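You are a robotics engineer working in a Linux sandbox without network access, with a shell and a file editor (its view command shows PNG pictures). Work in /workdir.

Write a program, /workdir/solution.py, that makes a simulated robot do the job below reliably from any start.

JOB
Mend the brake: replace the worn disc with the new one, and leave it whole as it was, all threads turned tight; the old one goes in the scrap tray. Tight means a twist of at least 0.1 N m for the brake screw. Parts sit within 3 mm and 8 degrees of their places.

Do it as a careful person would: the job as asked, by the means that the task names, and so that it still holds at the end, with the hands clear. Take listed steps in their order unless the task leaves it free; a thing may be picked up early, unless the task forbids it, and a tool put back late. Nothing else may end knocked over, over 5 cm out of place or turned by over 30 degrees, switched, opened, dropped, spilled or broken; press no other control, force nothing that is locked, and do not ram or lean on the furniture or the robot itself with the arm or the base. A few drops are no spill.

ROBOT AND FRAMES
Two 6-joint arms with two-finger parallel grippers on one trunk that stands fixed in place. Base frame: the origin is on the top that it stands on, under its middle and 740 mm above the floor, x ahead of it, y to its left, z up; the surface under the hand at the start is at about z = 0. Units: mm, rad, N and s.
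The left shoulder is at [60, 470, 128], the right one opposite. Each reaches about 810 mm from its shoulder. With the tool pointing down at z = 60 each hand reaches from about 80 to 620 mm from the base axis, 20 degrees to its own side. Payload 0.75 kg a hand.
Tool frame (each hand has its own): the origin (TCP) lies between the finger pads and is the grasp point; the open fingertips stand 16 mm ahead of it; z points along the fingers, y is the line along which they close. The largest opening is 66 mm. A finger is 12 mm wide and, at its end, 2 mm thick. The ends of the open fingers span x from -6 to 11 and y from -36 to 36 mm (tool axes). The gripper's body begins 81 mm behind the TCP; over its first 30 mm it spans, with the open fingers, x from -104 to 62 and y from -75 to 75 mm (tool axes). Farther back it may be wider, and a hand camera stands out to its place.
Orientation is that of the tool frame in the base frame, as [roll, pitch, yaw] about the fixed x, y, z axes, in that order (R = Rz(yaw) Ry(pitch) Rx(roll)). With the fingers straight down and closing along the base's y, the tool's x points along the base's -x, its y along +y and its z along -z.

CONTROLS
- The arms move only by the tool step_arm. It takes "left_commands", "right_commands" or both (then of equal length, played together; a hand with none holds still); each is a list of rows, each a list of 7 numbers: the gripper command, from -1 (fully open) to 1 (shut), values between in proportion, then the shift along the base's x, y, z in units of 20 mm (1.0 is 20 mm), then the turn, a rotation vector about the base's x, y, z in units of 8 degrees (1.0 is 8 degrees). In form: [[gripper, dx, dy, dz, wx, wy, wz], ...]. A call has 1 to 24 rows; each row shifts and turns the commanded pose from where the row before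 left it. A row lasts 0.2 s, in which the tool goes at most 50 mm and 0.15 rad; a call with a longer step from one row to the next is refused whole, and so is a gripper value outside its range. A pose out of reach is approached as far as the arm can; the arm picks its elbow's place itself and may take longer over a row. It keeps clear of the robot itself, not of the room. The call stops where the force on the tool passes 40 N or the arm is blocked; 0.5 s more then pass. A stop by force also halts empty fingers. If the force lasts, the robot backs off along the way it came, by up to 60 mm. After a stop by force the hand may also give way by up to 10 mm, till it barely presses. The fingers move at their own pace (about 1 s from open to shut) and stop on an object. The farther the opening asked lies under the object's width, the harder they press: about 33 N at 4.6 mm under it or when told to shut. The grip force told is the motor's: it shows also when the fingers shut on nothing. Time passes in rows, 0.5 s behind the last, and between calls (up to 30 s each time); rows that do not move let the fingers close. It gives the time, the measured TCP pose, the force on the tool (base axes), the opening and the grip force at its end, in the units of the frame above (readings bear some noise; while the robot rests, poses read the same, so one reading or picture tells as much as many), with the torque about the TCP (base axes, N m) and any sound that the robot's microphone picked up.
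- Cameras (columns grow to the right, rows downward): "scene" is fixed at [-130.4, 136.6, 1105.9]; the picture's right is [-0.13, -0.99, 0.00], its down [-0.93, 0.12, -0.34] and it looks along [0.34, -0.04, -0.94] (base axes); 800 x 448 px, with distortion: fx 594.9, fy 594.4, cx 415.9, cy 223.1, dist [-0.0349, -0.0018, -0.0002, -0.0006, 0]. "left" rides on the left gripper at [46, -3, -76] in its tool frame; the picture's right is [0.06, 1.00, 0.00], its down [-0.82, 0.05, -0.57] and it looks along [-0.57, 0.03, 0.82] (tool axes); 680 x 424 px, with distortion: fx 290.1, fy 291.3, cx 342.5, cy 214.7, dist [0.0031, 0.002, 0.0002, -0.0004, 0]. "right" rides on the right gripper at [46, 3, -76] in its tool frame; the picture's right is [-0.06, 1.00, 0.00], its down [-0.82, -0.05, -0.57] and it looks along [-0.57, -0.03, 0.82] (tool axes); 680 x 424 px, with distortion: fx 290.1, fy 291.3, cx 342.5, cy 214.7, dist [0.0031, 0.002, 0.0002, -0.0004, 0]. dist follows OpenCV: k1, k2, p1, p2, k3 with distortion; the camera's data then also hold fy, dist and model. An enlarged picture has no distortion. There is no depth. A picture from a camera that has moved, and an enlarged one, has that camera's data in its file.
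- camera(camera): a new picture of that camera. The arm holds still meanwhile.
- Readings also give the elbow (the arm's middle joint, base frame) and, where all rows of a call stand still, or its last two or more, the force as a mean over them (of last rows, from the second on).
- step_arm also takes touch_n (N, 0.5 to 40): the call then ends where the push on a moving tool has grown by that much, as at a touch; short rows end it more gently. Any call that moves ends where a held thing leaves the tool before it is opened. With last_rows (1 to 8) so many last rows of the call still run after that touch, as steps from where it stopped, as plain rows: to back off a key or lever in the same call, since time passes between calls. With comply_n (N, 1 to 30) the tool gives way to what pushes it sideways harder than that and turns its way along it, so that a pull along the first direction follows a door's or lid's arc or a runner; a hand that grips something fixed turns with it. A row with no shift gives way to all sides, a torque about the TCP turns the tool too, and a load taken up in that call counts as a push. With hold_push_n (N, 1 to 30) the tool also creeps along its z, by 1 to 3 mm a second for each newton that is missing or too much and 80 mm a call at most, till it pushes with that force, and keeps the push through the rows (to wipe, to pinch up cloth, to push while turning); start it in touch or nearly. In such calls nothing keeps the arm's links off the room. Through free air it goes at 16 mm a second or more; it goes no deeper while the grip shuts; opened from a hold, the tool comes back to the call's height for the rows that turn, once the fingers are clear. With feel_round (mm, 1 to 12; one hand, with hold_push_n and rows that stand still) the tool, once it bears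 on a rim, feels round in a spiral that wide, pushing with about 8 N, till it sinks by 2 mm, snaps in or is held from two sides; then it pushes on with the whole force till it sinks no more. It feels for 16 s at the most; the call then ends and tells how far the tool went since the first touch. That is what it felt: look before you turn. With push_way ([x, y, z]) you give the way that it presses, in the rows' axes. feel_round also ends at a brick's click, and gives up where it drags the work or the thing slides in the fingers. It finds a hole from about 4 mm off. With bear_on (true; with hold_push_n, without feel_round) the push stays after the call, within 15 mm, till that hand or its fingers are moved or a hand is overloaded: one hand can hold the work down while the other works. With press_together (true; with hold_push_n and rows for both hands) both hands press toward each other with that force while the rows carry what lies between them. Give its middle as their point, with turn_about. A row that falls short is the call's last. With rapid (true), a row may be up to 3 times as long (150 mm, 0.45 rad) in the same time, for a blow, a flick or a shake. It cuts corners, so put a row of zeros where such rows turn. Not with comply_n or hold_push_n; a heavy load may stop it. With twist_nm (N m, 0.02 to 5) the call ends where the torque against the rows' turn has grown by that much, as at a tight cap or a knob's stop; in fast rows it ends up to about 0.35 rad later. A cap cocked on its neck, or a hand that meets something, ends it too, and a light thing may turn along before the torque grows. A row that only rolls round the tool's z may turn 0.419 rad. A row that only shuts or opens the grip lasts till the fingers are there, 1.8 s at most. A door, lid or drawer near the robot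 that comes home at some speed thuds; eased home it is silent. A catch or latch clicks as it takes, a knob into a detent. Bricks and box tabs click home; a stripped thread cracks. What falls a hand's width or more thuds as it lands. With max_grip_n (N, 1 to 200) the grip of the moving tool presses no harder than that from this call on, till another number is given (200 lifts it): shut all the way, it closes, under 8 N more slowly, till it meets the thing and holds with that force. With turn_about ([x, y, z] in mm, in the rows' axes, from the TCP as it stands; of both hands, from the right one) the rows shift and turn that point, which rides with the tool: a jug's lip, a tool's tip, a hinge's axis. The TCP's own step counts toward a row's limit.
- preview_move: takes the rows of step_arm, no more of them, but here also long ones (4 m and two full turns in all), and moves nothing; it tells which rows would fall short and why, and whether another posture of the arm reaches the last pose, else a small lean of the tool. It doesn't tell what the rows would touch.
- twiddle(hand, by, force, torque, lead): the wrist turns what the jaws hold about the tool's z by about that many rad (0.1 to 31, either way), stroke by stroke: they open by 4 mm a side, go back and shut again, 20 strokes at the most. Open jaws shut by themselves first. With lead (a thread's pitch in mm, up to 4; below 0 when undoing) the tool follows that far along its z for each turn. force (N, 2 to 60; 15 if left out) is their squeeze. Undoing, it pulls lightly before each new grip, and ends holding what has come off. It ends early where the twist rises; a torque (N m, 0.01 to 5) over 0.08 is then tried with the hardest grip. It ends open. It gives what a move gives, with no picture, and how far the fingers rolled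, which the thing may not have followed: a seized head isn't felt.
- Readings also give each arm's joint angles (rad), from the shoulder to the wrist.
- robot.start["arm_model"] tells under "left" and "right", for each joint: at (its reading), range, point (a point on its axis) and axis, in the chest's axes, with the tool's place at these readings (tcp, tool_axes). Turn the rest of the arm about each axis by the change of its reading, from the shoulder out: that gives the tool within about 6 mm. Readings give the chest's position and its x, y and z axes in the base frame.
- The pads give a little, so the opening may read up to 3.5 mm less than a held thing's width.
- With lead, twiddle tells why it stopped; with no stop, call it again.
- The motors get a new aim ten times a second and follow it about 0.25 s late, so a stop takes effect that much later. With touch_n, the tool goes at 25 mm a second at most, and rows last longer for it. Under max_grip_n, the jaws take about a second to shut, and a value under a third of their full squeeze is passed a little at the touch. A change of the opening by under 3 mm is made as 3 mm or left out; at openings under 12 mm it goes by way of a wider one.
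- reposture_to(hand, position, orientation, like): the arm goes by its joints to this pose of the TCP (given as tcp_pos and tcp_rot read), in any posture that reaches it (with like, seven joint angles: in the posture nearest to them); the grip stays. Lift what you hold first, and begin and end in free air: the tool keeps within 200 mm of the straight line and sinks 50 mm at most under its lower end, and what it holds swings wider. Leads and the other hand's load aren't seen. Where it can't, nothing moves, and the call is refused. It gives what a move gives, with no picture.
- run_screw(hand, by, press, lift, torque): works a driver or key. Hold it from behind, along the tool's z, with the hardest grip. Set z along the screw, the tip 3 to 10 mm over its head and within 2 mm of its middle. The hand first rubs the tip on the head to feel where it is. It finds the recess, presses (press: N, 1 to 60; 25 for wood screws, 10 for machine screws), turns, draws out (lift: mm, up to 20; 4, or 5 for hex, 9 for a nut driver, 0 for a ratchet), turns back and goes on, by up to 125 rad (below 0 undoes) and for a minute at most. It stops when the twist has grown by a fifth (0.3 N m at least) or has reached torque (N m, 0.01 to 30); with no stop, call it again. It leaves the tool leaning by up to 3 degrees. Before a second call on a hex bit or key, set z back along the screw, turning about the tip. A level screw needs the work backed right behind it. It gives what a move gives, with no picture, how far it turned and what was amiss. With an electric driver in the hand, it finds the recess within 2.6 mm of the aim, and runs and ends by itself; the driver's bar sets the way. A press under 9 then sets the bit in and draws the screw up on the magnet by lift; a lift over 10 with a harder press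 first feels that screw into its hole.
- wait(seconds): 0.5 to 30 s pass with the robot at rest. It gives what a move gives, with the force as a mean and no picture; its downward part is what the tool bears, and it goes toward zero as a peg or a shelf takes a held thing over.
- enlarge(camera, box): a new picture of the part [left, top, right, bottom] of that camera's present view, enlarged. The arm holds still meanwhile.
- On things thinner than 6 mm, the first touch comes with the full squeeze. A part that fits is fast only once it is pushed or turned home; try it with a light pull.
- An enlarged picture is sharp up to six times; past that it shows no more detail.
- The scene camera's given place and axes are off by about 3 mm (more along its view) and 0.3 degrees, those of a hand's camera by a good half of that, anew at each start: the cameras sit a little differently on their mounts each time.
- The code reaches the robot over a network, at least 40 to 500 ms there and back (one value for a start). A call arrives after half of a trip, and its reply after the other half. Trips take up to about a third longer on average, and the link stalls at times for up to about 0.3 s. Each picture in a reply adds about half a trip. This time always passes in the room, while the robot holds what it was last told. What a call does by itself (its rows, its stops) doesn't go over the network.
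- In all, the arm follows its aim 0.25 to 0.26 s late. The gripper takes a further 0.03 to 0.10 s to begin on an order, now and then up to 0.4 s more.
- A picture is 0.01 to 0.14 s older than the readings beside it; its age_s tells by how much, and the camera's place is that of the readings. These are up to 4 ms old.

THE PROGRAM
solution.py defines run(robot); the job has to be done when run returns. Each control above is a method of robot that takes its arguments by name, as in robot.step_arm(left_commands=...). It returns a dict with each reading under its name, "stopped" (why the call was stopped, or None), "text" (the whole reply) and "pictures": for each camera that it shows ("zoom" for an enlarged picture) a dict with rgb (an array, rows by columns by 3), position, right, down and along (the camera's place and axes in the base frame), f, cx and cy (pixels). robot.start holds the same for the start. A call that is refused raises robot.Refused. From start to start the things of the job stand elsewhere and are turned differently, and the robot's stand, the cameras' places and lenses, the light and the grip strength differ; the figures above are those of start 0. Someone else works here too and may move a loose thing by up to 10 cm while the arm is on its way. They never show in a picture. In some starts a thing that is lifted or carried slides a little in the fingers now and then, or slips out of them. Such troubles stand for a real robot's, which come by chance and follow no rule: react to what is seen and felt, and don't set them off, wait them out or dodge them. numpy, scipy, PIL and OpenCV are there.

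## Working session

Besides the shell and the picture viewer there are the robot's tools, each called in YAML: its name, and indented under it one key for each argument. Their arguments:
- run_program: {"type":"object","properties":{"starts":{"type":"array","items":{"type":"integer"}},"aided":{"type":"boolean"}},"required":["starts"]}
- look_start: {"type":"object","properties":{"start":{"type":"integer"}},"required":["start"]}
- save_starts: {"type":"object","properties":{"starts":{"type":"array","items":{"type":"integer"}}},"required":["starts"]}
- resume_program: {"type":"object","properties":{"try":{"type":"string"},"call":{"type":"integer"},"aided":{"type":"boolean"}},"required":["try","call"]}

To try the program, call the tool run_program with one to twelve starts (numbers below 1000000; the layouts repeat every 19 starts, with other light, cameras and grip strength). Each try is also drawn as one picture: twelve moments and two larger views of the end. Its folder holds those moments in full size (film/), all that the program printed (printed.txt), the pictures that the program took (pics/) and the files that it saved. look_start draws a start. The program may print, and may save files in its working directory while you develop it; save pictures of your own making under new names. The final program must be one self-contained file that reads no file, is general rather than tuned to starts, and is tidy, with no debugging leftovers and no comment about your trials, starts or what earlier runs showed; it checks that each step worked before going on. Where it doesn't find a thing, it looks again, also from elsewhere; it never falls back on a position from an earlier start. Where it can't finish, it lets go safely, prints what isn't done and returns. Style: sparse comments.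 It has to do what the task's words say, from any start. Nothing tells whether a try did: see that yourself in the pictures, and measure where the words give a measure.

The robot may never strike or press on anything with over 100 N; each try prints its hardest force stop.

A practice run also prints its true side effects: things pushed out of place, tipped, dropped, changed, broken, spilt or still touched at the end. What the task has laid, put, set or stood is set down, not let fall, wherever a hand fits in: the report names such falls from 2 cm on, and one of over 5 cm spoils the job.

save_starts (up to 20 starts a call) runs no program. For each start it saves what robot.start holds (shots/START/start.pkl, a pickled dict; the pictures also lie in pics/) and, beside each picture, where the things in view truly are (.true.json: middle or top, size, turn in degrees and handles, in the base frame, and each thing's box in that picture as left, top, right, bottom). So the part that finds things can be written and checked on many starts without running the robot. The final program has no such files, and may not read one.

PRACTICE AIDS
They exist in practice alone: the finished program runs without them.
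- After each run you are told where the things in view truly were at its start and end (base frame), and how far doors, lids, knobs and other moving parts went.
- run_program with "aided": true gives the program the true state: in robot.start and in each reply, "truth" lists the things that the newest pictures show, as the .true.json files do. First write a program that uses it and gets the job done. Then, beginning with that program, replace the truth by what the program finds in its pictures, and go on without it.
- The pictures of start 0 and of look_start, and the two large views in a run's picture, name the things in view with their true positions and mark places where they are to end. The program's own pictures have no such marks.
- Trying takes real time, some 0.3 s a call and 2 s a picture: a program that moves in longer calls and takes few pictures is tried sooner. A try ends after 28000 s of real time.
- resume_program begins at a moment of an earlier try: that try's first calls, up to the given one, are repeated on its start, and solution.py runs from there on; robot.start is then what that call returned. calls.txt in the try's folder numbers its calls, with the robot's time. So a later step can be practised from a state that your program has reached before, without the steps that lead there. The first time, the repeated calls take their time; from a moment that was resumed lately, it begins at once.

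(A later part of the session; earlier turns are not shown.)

View /workdir/pics/v.png

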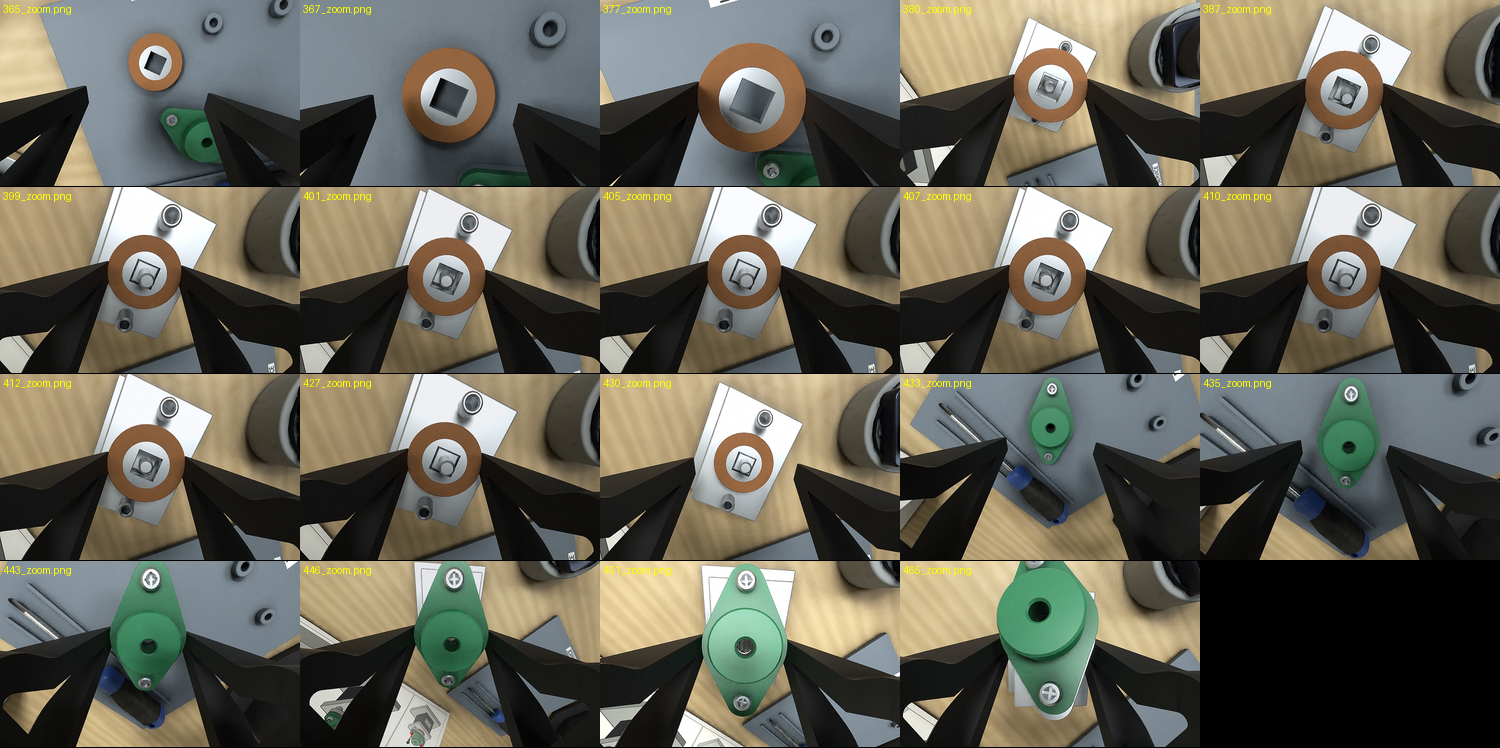

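```bash
cd /workdir
grep "fit motor\|hover\|touch\|TURNED" runs/051_start18/log.txt | sed -n 4,46p | cut -c1-110; ls runs/051_start18/pics | grep png | sed -n 15,45p | tr '\n' ' '
```

```text
  fit motor 0.94 194 [110.74  35.39  87.98] [-1.11 -2.12 -2.02] [-0.31  1.09 -0.2 ]
  fit motor 0.92 269 [112.18  38.38  91.44] [0.33 0.87 1.44] [0.13 0.13 0.06]
hover tip [-0.86 -0.3   8.58] lean 19.2 128.7 [  0.88 -16.46  -8.01   4.17  -7.97   2.41]
   touch [-0.79  0.81  6.69] [ -0.4 -10.1   9.6]
TURNED tip [-5.95  5.95  2.28] F [ 1.9 -2.4 13.7] tw 0.07 q6 -2.89 w 22.4 False 134.4
  fit motor 0.93 260 [111.79  36.92  88.88] [-0.06 -0.59 -1.12] [-0.15 -0.06  0.14]
hover tip [-0.84  0.09  7.39] lean 19.5 142.0 [  1.49 -20.37  -8.     3.98  -5.6   -0.43]
   touch [-1.59  0.5   7.13] [-0.9 -9.9  8.4]
TURNED tip [-2.32 -1.77  6.5 ] F [ 4.7 -0.3 21.7] tw 0.06 q6 -2.89 w 22.4 False 147.8
  fit motor 0.93 252 [111.9   38.69  90.14] [0.05 1.18 0.14] [-0.   -0.07 -0.26]
hover tip [0.15 0.48 6.78] lean 19.6 154.0 [  1.65 -17.68 -14.     3.47  -2.     1.26]
   touch [0.49 0.57 6.38] [ -0.9 -11.4   8.5]
TURNED tip [-7.05  1.23  1.86] F [ 0.6 -3.2 14.4] tw 0.11 q6 -2.89 w 22.4 False 159.9
  fit motor 0.94 246 [111.76  37.04  89.71] [-0.09 -0.47 -0.29] [-0.01  0.02  0.22]
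hover tip [-0.11 -0.82  6.87] lean 19.2 166.7 [  1.32 -18.17 -14.32   6.84  -3.28  -5.4 ]
   touch [-0.46  0.48  5.89] [-0.3 -8.5  7. ]
TURNED tip [-23.98  -3.95 -20.37] F [-3.2 -4.   0.1] tw 0.09 q6 -2.88 w 22.4 False 172.4
  fit motor 0.92 238 [111.69  36.3   89.85] [-0.16 -1.21 -0.15] [-0.02  0.12  0.31]
hover tip [-0.09  0.82  7.43] lean 19.7 178.3 [  1.21 -21.96  -8.32   6.68  -5.37  -4.89]
   touch [0.01 2.26 5.69] [-0.9 -7.5  5.7]
TURNED tip [-22.67  -5.28 -21.05] F [-1.9  0.4 -0.1] tw 0.07 q6 -2.89 w 22.4 False 184.0
  fit motor 0.83 404 [113.23  42.31  92.74] [1.38 4.8  2.74] [ 0.05 -1.01 -0.53]
  fit motor 0.96 153 [111.43  32.45  87.25] [-0.42 -5.06 -2.75] [-0.12  0.89  0.1 ]
  fit motor 0.86 195 [111.13  38.    90.7 ] [-0.72  0.49  0.7 ] [-0.04  0.08  0.09]
hover tip [-0.38 -0.34  7.35] lean 21.6 203.7 [  1.56 -19.42  -5.39   4.66  -5.81   0.32]
   touch [-0.39  0.09  7.34] [ 3.1  0.9 12.8]
TURNED tip [-28.15 -13.54 -16.91] F [-2.8 -3.8 -1.5] tw 0.04 q6 -2.89 w 22.4 False 209.4
  fit motor 0.86 191 [112.5   37.77  89.47] [ 0.65  0.26 -0.53] [-0.05 -0.19  0.35]
hover tip [-0.29 -0.1   8.01] lean 20.3 217.2 [  1.52 -20.04  -9.47  -1.32  -0.01   2.95]
   touch [-0.09 -0.44  7.92] [ 2.5  2.9 14.9]
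TURNED tip [-19.02  -3.28 -12.14] F [-1.2 -3.6 -1.7] tw 0.03 q6 -2.90 w 22.4 False 223.1
  fit motor 0.91 265 [113.06  36.66  93.32] [ 1.22 -0.85  3.32] [ 0.53  0.16 -0.22]
hover tip [-0.71 -0.51  4.5 ] lean 18.8 229.2 [  0.69 -19.45 -11.71   0.17   0.09   1.4 ]
   touch [ 0.53 -0.28  1.6 ] [ 1.1 -1.9  9.4]
TURNED tip [1.96 2.19 1.98] F [ 5.2  1.9 16.7] tw 0.01 q6 -2.89 w 22.4 False 234.9
  fit motor 0.93 273 [111.99  37.55  90.03] [0.14 0.04 0.03] [0.04 0.05 0.13]
hover tip [0.53 0.13 7.9 ] lean 20.1 242.7 [  0.59 -19.01 -14.31   2.08   1.12   6.5 ]
   touch [ 0.3  -0.39  0.81] [-0.3 -8.4  3.4]
TURNED tip [-0.43  0.87  1.84] F [ 3.7 -8.4 18. ] tw 0.06 q6 -2.89 w 22.4 False 248.4
  fit motor 0.91 256 [112.02  37.7   90.75] [0.17 0.19 0.75] [-0.02 -0.07 -0.  ]
hover tip [-0.17 -0.59  6.43] lean 20.2 255.6 [  0.55 -19.   -13.53   2.32  -0.81   6.12]
   touch [-0.02  1.15 -0.66] [ 0.5 -4.1  3.6]
TURNED tip [ 0.3   0.55 -0.53] F [ 1.1 -6.2 12.9] tw 0.06 q6 -2.89 w 22.4 False 261.5
044_left.png 049_left.png 054_right.png 058_right.png 061_right.png 067_right.png 078_right.png 085_zoom.png 086_right.png 088_zoom.png 099_zoom.png 109_zoom.png 116_zoom.png 124_zoom.png 134_zoom.png 137_zoom.png 138_right.png 140_zoom.png 148_zoom.png 158_zoom.png 164_zoom.png 173_zoom.png 184_zoom.png 187_zoom.png 188_right.png 190_zoom.png 199_zoom.png 207_zoom.png 213_zoom.png 220_zoom.png 231_zoom.png 
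```

```bash
cd /workdir; ls dev; wc -l dev/*.py | tail -80; cat mk.sh
```

```text
X9.npy
arm.py
bench.py
dbg.py
dv.py
job0.py
lay.py
layouts.pkl
models.py
mont.py
note.py
old
parts.py
screw.py
screws.py
t1.py
t10.py
t11.py
t12.py
t13.py
t14.py
t15.py
t16.py
t17.py
t18.py
t19.py
t2.py
t20.py
t21.py
t22.py
t23.py
t24.py
t25.py
t26.py
t27.py
t28.py
t29.py
t3.py
t30.py
t31.py
t32.py
t4.py
t5.py
t6.py
t7.py
t8.py
t9.py
v_core.py
x1.py
x10.py
x11.py
x12.py
x13.py
x14.py
x15.py
x16.py
x16a.py
x17.py
x17a.py
x18.py
x19.py
x2.py
x20.py
x21.py
x22.py
x23.py
x24.py
x25.py
x3.py
x4.py
x5.py
x6.py
x7.py
x8.py
x9.py
x_lib.py
   314 dev/arm.py
    96 dev/bench.py
    38 dev/dbg.py
    81 dev/dv.py
    97 dev/job0.py
    10 dev/lay.py
   117 dev/models.py
    13 dev/mont.py
    17 dev/note.py
   179 dev/parts.py
    65 dev/screw.py
   256 dev/screws.py
     9 dev/t1.py
    13 dev/t10.py
    38 dev/t11.py
     9 dev/t12.py
    15 dev/t13.py
    22 dev/t14.py
    13 dev/t15.py
    12 dev/t16.py
    27 dev/t17.py
    20 dev/t18.py
     9 dev/t19.py
    33 dev/t2.py
    34 dev/t20.py
    11 dev/t21.py
    25 dev/t22.py
    15 dev/t23.py
    14 dev/t24.py
    20 dev/t25.py
     8 dev/t26.py
    40 dev/t27.py
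    11 dev/t28.py
    20 dev/t29.py
    10 dev/t3.py
    22 dev/t30.py
    11 dev/t31.py
    17 dev/t32.py
    14 dev/t4.py
    30 dev/t5.py
    36 dev/t6.py
    17 dev/t7.py
    13 dev/t8.py
     8 dev/t9.py
   413 dev/v_core.py
    30 dev/x1.py
    13 dev/x10.py
    33 dev/x11.py
    21 dev/x12.py
    29 dev/x13.py
    21 dev/x14.py
    17 dev/x15.py
    67 dev/x16.py
    34 dev/x16a.py
    37 dev/x17.py
    22 dev/x17a.py
    27 dev/x18.py
    66 dev/x19.py
    36 dev/x2.py
    16 dev/x20.py
    25 dev/x21.py
    42 dev/x22.py
    17 dev/x23.py
    32 dev/x24.py
    20 dev/x25.py
    33 dev/x3.py
    26 dev/x4.py
    25 dev/x5.py
    51 dev/x6.py
    28 dev/x7.py
    28 dev/x8.py
    21 dev/x9.py
    46 dev/x_lib.py
  3155 total
#!/bin/sh
# usage: mk.sh "prelude" files...
pre="$1"; shift
cd /workdir/dev; (cat v_core.py arm.py note.py models.py dbg.py; echo "$pre"; cat "$@") > ../solution.py; cd /tmp; python -c "import sys; sys.path.insert(0,'/workdir'); sys.dont_write_bytecode=True; import solution"
```

```bash
cd /workdir; cat dev/v_core.py
```

```text
import cv2
import numpy as np
from scipy.spatial import ConvexHull
from scipy.spatial.transform import Rotation

# ---------------------------------------------------------------- geometry

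UP = np.array([0.0, 0.0, 1.0])


def pose(p=(0, 0, 0), R=None):
    T = np.eye(4)
    T[:3, 3] = p
    if R is not None:
        T[:3, :3] = R
    return T


def rot(v):
    return Rotation.from_rotvec(v).as_matrix()


def rotvec(R):
    return Rotation.from_matrix(R[:3, :3]).as_rotvec()


def flat(x, y, z, yaw=0.0):
    return pose((x, y, z), rot((0, 0, yaw)))


def inv(T):
    return pose(-T[:3, :3].T @ T[:3, 3], T[:3, :3].T)


def apply(T, X):
    return np.asarray(X, float) @ T[:3, :3].T + T[:3, 3]


def unit(v):
    return v / (np.linalg.norm(v, axis=-1, keepdims=True) + 1e-12)


def wrap(a, period=2 * np.pi):
    return (a + period / 2) % period - period / 2


def raised(T, by):
    return pose(by * UP) @ T


def backed(T, by):
    return T @ pose(-by * UP)


def rolled(T, by):
    return T @ flat(0, 0, 0, by)


def spun(T, point, by):
    """T turned about the vertical through a point of its own."""
    at = pose(apply(T, point))
    return at @ flat(0, 0, 0, by) @ inv(at) @ T


def facing(T, way):
    """T turned about its own z till its x points along way as nearly as it can."""
    x, y, _ = way @ T[:3, :3]
    return rolled(T, np.arctan2(y, x))


def heading(T):
    return np.arctan2(T[1, 0], T[0, 0])


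def lean(T):
    return np.degrees(np.arccos(min(1.0, abs(T[2, 2]))))


# ---------------------------------------------------------------- shapes


def circle(r, z, x=0.0, y=0.0, n=48):
    a = np.arange(n) * 2 * np.pi / n
    return np.c_[x + r * np.cos(a), y + r * np.sin(a), np.full(n, z)]


def oblong(a, b, z):
    return np.array([[a, b, z], [-a, b, z], [-a, -b, z], [a, -b, z]], float)


class Solid:
    """A convex piece: it gives an outline and hides what lies behind it."""

    def __init__(self, name, points, weight=1.0):
        hull = ConvexHull(np.vstack(points))
        self.name, self.weight = name, weight
        self.points = hull.points[hull.vertices]
        self.planes = np.unique(hull.equations.round(5), axis=0)

    def outline(self, eye_T):
        P = apply(eye_T, self.points)
        if P[:, 2].min() < 3:
            return None
        flat_points = (P[:, :2] / P[:, 2:] * 1000).astype(np.float32)
        order = cv2.convexHull(flat_points, returnPoints=False).ravel()
        return self.points[np.r_[order, order[0]]]

    def hides(self, eye, X, grow):
        a = self.planes[:, :3] @ eye + self.planes[:, 3] - grow
        b = (X - eye) @ self.planes[:, :3].T
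        t = -a / np.where(np.abs(b) < 1e-9, 1e-9, b)
        enter = np.where(b < 0, t, 0).max(1)
        leave = np.where(b >= 0, t, 9).min(1)
        return (enter < leave) & (enter < 1 - (2 * max(grow, 0) + 0.3) / np.linalg.norm(X - eye, axis=1))


class Rim:
    """An edge drawn on a body, closed unless told otherwise."""

    def __init__(self, name, points, weight=1.0, closed=True):
        self.name, self.weight = name, weight
        self.points = np.vstack([points, points[:1]]) if closed else np.array(points, float)

    def outline(self, eye_T):
        return self.points if apply(eye_T, self.points)[:, 2].min() > 3 else None


def drum(name, r, z0, z1, x=0.0, bevel=0.0, weight=1.0, n=48):
    return Solid(name, [circle(r - c, z, x, n=n) for c, z in
                        ((0, z0), (0, z1 - bevel), (bevel, z1))], weight)


def slab(name, a, b, z0, z1, bevel=0.0, weight=1.0):
    return Solid(name, [oblong(a - c, b - c, z) for c, z in
                        ((bevel, z0), (0, z0 + bevel), (0, z1 - bevel), (bevel, z1))], weight)


def rounded(a, b, r, z):
    return np.vstack([circle(r, z, *corner[:2], n=16)[(4 * k + np.arange(5)) % 16]
                      for k, corner in enumerate(oblong(a - r, b - r, z))])


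def lozenge(z, less=0.0):
    return np.vstack([circle(25 - less, z, n=64), circle(10 - less, z, 34), circle(10 - less, z, -34)])


# ---------------------------------------------------------------- pictures


class View:
    """A picture with its lens; T is the camera's pose."""

    def __init__(self, pic):
        self.rgb = np.ascontiguousarray(pic["rgb"][..., :3]).astype(np.uint8)
        self.h, self.w = self.rgb.shape[:2]
        self.f = np.array([pic["f"], pic.get("fy", pic["f"])], float)
        self.c = np.array([pic["cx"], pic["cy"]], float)
        self.dist = np.array(pic.get("dist", np.zeros(5)), float)
        axes = np.c_[pic["right"], pic["down"], pic["along"]]
        self.T = pose(pic["position"], Rotation.from_matrix(axes).as_matrix())
        self.tone = cv2.GaussianBlur(np.sqrt(self.rgb.astype(np.float32) * 255 + 800), (0, 0), 0.7)
        self.blind = np.zeros((self.h, self.w), np.uint8)

    def project(self, P):
        P = np.atleast_2d(P)
        x, y = (P[:, :2] / np.maximum(P[:, 2:], 1e-3)).T
        k1, k2, p1, p2, k3 = self.dist
        r = np.minimum(x * x + y * y, 3.0)
        s = 1 + r * (k1 + r * (k2 + r * k3))
        return np.c_[x * s + 2 * p1 * x * y + p2 * (r + 2 * x * x),
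                     y * s + p1 * (r + 2 * y * y) + 2 * p2 * x * y] * self.f + self.c

    def rays(self, uv):
        uv = np.atleast_2d(uv).astype(float)
        P = np.c_[(uv - self.c) / self.f, np.ones(len(uv))]
        for _ in range(5):
            P[:, :2] += (uv - self.project(P)) / self.f
        return P

    def pixels(self, X):
        return self.project(apply(inv(self.T), X))

    def on_level(self, uv, z):
        d = self.rays(uv) @ self.T[:3, :3].T
        return self.T[:3, 3] + d * ((z - self.T[2, 3]) / np.minimum(d[:, 2], -1e-3))[:, None]

    def inside(self, uv, margin=0):
        ok = np.all((uv >= margin) & (uv <= np.array([self.w, self.h]) - 1 - margin), axis=1)
        at = uv[ok].round().astype(int)
        ok[ok] = self.blind[at[:, 1], at[:, 0]] == 0
        return ok

    def sample(self, image, uv):
        maps = uv.astype(np.float32).reshape(len(uv), -1, 2)
        out = cv2.remap(image, maps, None, cv2.INTER_LINEAR, borderMode=cv2.BORDER_REPLICATE)
        return out.reshape(uv.shape[:-1] + image.shape[2:])


def edge_points(view, T, body, others=(), gap=6.0):
    """Visible points on the edges of a body at pose T in the camera's frame."""
    X, D, owner = [], [], []
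    for i, piece in enumerate(body):
        loop = piece.outline(T) if piece.weight else None
        if loop is None:
            continue
        P = apply(T, loop)
        step = np.linalg.norm(np.diff(P[:, :2] / P[:, 2:], axis=0), axis=1) * view.f[0]
        run = np.r_[0, np.cumsum(step)]
        n = int(np.clip(run[-1] / gap, 12, 260))
        at = (np.arange(n) + 0.5) * run[-1] / n
        k = np.searchsorted(run, at) - 1
        d = loop[k + 1] - loop[k]
        X.append(loop[k] + d * ((at - run[k]) / step[k])[:, None])
        D.append(unit(d))
        owner.append(np.full(n, i))
    if not X:
        return np.zeros((0, 3)), np.zeros((0, 2)), np.zeros((0, 2)), np.zeros(0, int)
    X, D, owner = np.vstack(X), np.vstack(D), np.concatenate(owner)
    uv = view.project(apply(T, X))
    keep = view.inside(uv, 4)
    for To, pieces, grow in [(T, body, -0.15)] + [(To, b, 0.6) for To, b in others]:
        eye, Xo = inv(To)[:3, 3], apply(inv(To) @ T, X)
        for i, piece in enumerate(pieces):
            if isinstance(piece, Solid) and keep.any():
                test = keep & ((owner != i) | (pieces is not body))
                keep[test] = ~piece.hides(eye, Xo[test], grow)
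    X, D, owner, uv = X[keep], D[keep], owner[keep], uv[keep]
    t = unit(view.project(apply(T, X + 0.05 * D)) - uv)
    return X, uv, np.c_[t[:, 1], -t[:, 0]], owner


def edge_peaks(view, uv, normal, reach, keep=5):
    """The clearest edges within reach along each normal: their offsets and how clear they are."""
    s = np.arange(-2 * reach - 2, 2 * reach + 3) * 0.5
    along = np.c_[-normal[:, 1], normal[:, 0]]
    line = uv[:, None] + s[None, :, None] * normal[:, None]
    tone = sum(view.sample(view.tone, line + k * along[:, None]) for k in (-1.5, 0, 1.5)) / 3
    change = tone[:, 2:] - tone[:, :-2]
    grey = change.mean(2, keepdims=True)
    g = np.sqrt((grey ** 2).sum(2) + 3 * ((change - grey) ** 2).sum(2))
    a, b, c = g[:, :-2], g[:, 1:-1], g[:, 2:]
    offset = s[2:-2] + 0.25 * (a - c) / np.minimum(a - 2 * b + c, -1e-6)
    clear = ((b >= a) & (b > c) & (b > 1.8)) * b / (b + 6)
    order = np.argsort(-clear, axis=1)[:, :keep]
    return np.take_along_axis(offset, order, 1), np.take_along_axis(clear, order, 1)


def consensus(J, offset, clear, width, hold, back, reach, draws):
    """The small motion that lays the most points on edges. Random picks of edges give the starts."""
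    rng, rows = np.random.default_rng(0), np.arange(len(J))
    places = np.arange(-4 * reach - 8, 4 * reach + 9) / 4
    closeness = clear[:, None] / (1 + ((places[:, None] - offset[:, None]) / width[:, None, None]) ** 2) ** 2
    merit, nearest = closeness.max(2), np.take_along_axis(offset, closeness.argmax(2), 1)

    def solve(J, w, r):
        weighted = np.swapaxes(J * w[..., None], -1, -2)
        return np.linalg.solve(weighted @ J + np.diag(hold), weighted @ r[..., None] + (hold * back)[:, None])[..., 0]

    def best(D, keep):
        at = np.clip((D @ J.T - places[0]) * 4 + 0.5, 0, len(places) - 1).astype(int)
        order = np.argsort(0.5 * ((D - back) ** 2 @ hold) - merit[rows, at].sum(1))[:keep]
        return D[order], at[order]

    point, peak = np.unravel_index(rng.choice(clear.size, (draws, 8), p=(clear / clear.sum()).ravel()), clear.shape)
    D = np.vstack([np.zeros(6), solve(J[point], 1 / width[point] ** 2, offset[point, peak])])
    for keep in (80, 40, 20, 10, 5, 2):
        D, at = best(D, keep)
        D = solve(J, merit[rows, at] / width ** 2, nearest[rows, at])
    D, at = best(D, 1)
    matched = (np.abs(J @ D[0] - nearest[rows, at[0]]) < width) & (merit[rows, at[0]] > 0)
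    return D[0], matched


def fit_pose(views, body, T0, spread, others=(), reaches=(8, 4, 2), pivot=(0, 0, 0)):
    """Refine a body's pose on its edges; others are (pose, body) pairs that may hide it.

    spread: how far (mm, degrees; the body's axes) the pose may lie from T0.
    Gives the pose, the share of edge points that match, and their count.
    """
    T, pivot = T0.copy(), np.array(pivot, float)
    hold = 1 / np.r_[spread[:3], np.radians(spread[3:])] ** 2
    for reach in reaches:
        rows = []
        for view in views:
            into = inv(view.T)
            Tc = into @ T
            X, uv, normal, _ = edge_points(view, Tc, body, [(into @ To, b) for To, b in others])
            if len(X):
                P = apply(Tc, X)
                nf = normal * view.f / P[:, 2:]
                g = np.c_[nf, -(nf * P[:, :2]).sum(1) / P[:, 2]] @ Tc[:3, :3]
                rows.append((np.c_[g, np.cross(X - pivot, g)], *edge_peaks(view, uv, normal, reach),
                             np.maximum(1.0, 0.3 * view.f[0] / P[:, 2])))
        if not any(row[2].any() for row in rows):
            return T, 0.0, 0
        E = inv(T) @ T0
        d, matched = consensus(*map(np.concatenate, zip(*rows)), hold, np.r_[apply(E, pivot) - pivot, rotvec(E)], reach, 150 * (reach - 2))
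        R = rot(d[3:])
        T = T @ pose(d[:3] + pivot - R @ pivot, R)
    return T, matched.mean(), int(matched.sum())


def edge_maps(view, shrink, border):
    """For eight directions, how clearly an edge runs across each place."""
    tone = cv2.resize(view.tone, None, fx=1 / shrink, fy=1 / shrink, interpolation=cv2.INTER_AREA)
    blind = cv2.resize(view.blind, tone.shape[1::-1], interpolation=cv2.INTER_NEAREST) > 0
    gx, gy = cv2.Sobel(tone, cv2.CV_32F, 1, 0) / 8, cv2.Sobel(tone, cv2.CV_32F, 0, 1) / 8
    xx, xy, yy = (gx * gx).sum(2), (gx * gy).sum(2), (gy * gy).sum(2)
    maps = []
    for a in np.arange(8) * np.pi / 8:
        power = xx * np.cos(a) ** 2 + xy * np.sin(2 * a) + yy * np.sin(a) ** 2
        clear = (power / (xx + yy + 1e-3)) ** 3 * power / (power + 40)
        clear[blind] = 0.15
        maps.append(np.pad(cv2.GaussianBlur(clear.astype(np.float32), (0, 0), 0.7), border, constant_values=0.15))
    return maps


def search_pose(view, body, guesses, others, reach, pivot, keep=4):
    """The likeliest poses of a body within reach (mm) of one of the guesses."""
    into = inv(view.T)
    centre = apply(into @ guesses[0], pivot)
    scale = view.f[0] / max(centre[2], 20)
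    shrink = max(1.0, scale / 1.1)
    n = int(min(80, reach * scale / shrink + 2))
    maps, found = edge_maps(view, shrink, n + 1), []
    rest = [(into @ To, b) for To, b in others]
    for guess in guesses:
        for depth in np.arange(-(reach // 14), reach // 14 + 1) * 9:
            T = pose(unit(centre) * depth) @ into @ guess
            _, uv, normal, owner = edge_points(view, T, body, rest, 2.5 * shrink)
            weights = np.array([piece.weight for piece in body])[owner]
            bins = (np.arctan2(normal[:, 1], normal[:, 0]) * 8 / np.pi).round().astype(int) % 8
            score = np.zeros((2 * n + 1, 2 * n + 1), np.float32)
            for (u, v), k, w in zip(((uv + 0.5) / shrink).astype(int) + 1, bins, weights):
                score += w * maps[k][v:v + 2 * n + 1, u:u + 2 * n + 1]
            for _ in range(2):
                _, best, _, at = cv2.minMaxLoc(score)
                shift = np.r_[(np.array(at) - n) * shrink / view.f * apply(T, pivot)[2], 0]
                found.append((best / (weights.sum() + 10), view.T @ pose(shift) @ T))
                cv2.circle(score, at, 4, 0, -1)
    return [T for _, T in sorted(found, key=lambda f: -f[0])[:keep]]


def locate(view, body, guesses, spread, others=(), reach=0, pivot=(0, 0, 0)):
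    """Search for a body near the guesses and fit it."""
    px = view.f[0] / max(apply(inv(view.T) @ guesses[0], pivot)[2], 20)
    steps = [int(np.clip(4 * px, 7, 24)), int(np.clip(2 * px, 4, 10)), 4, 2]
    starts = guesses[:1] + search_pose(view, body, guesses, others, reach, pivot) if reach else guesses
    return best_fit(fit_pose([view], body, T, spread, others, steps, pivot) for T in starts)


def best_fit(fits):
    return max(fits, key=lambda fit: fit[1] * fit[2] ** 0.4)


def silhouette(view, T, body):
    T, mask = inv(view.T) @ T, np.zeros((view.h, view.w), np.uint8)
    for piece in body:
        loop = piece.outline(T) if isinstance(piece, Solid) else None
        if loop is not None:
            uv = np.clip(view.project(apply(T, loop)), -4000, 4000)
            cv2.fillConvexPoly(mask, (uv * 16).round().astype(np.int32), 1, shift=4)
    return mask


def colour_mask(view, kind):
    r, g, b = cv2.GaussianBlur(view.rgb, (0, 0), 0.7).astype(np.float32).transpose(2, 0, 1) + 4
    mask = {"green": lambda: (g > 1.35 * r) & (g > 1.12 * b) & (g > 20),
            "red": lambda: (r > 2.1 * g) & (r > 2.1 * b) & (r > 35),
            "blue": lambda: (b > 1.3 * g) & (b > 1.7 * r) & (b > 35),
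            "orange": lambda: (r > 1.31 * g) & (r < 2.1 * g) & (g > 1.12 * b) & (r > 35),
            "dark": lambda: np.maximum(r, b) < 0.55 * np.median(g)}[kind]()
    return (mask & (view.blind == 0)).astype(np.uint8)


def patches(view, kind, z, least, most):
    """Middles and long axes of the patches of a colour whose area at height z lies between two sizes."""
    mask = cv2.morphologyEx(colour_mask(view, kind), cv2.MORPH_CLOSE, np.ones((3, 3)))
    count, labels, stats, _ = cv2.connectedComponentsWithStats(mask)
    for k in range(1, count):
        if stats[k, 4] < 6:
            continue
        rows, columns = np.nonzero(labels == k)
        X = view.on_level(np.c_[columns, rows], z)
        depth = apply(inv(view.T), X)[:, 2]
        area = depth ** 3 / view.f.prod() / (view.T[2, 3] - z)
        if least < area.sum() < most:
            spread = np.cov(X[:, :2].T, aweights=area)
            yield flat(*np.average(X[:, :2], 0, area), 0, 0.5 * np.arctan2(2 * spread[0, 1], spread[0, 0] - spread[1, 1]))


class Camera:
    def __init__(self, robot, side):
        self.robot, self.side = robot, side
        self.lens = View(robot.start["pictures"][side])

    @property
    def eye(self):
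        return self.lens.T

    def picture(self, around=None, margin=1.15):
        """A new picture, enlarged on some points if they are given."""
        if around is None:
            view = View(self.robot.camera(camera=self.side)["pictures"][self.side])
        else:
            size = np.array([self.lens.w, self.lens.h])
            uv = np.clip(self.lens.project(apply(inv(self.eye), around)), 0, size)
            box = size * np.clip((np.ptp(uv, axis=0) / size).max() * margin, 1 / 6, 1.0)
            corner = np.clip((uv.max(0) + uv.min(0) - box) / 2, 0, size - box)
            reply = self.robot.enlarge(camera=self.side, box=[int(x) for x in np.r_[corner, corner + box]])
            view = View(reply["pictures"]["zoom"])
        view.T = self.eye
        return view
```

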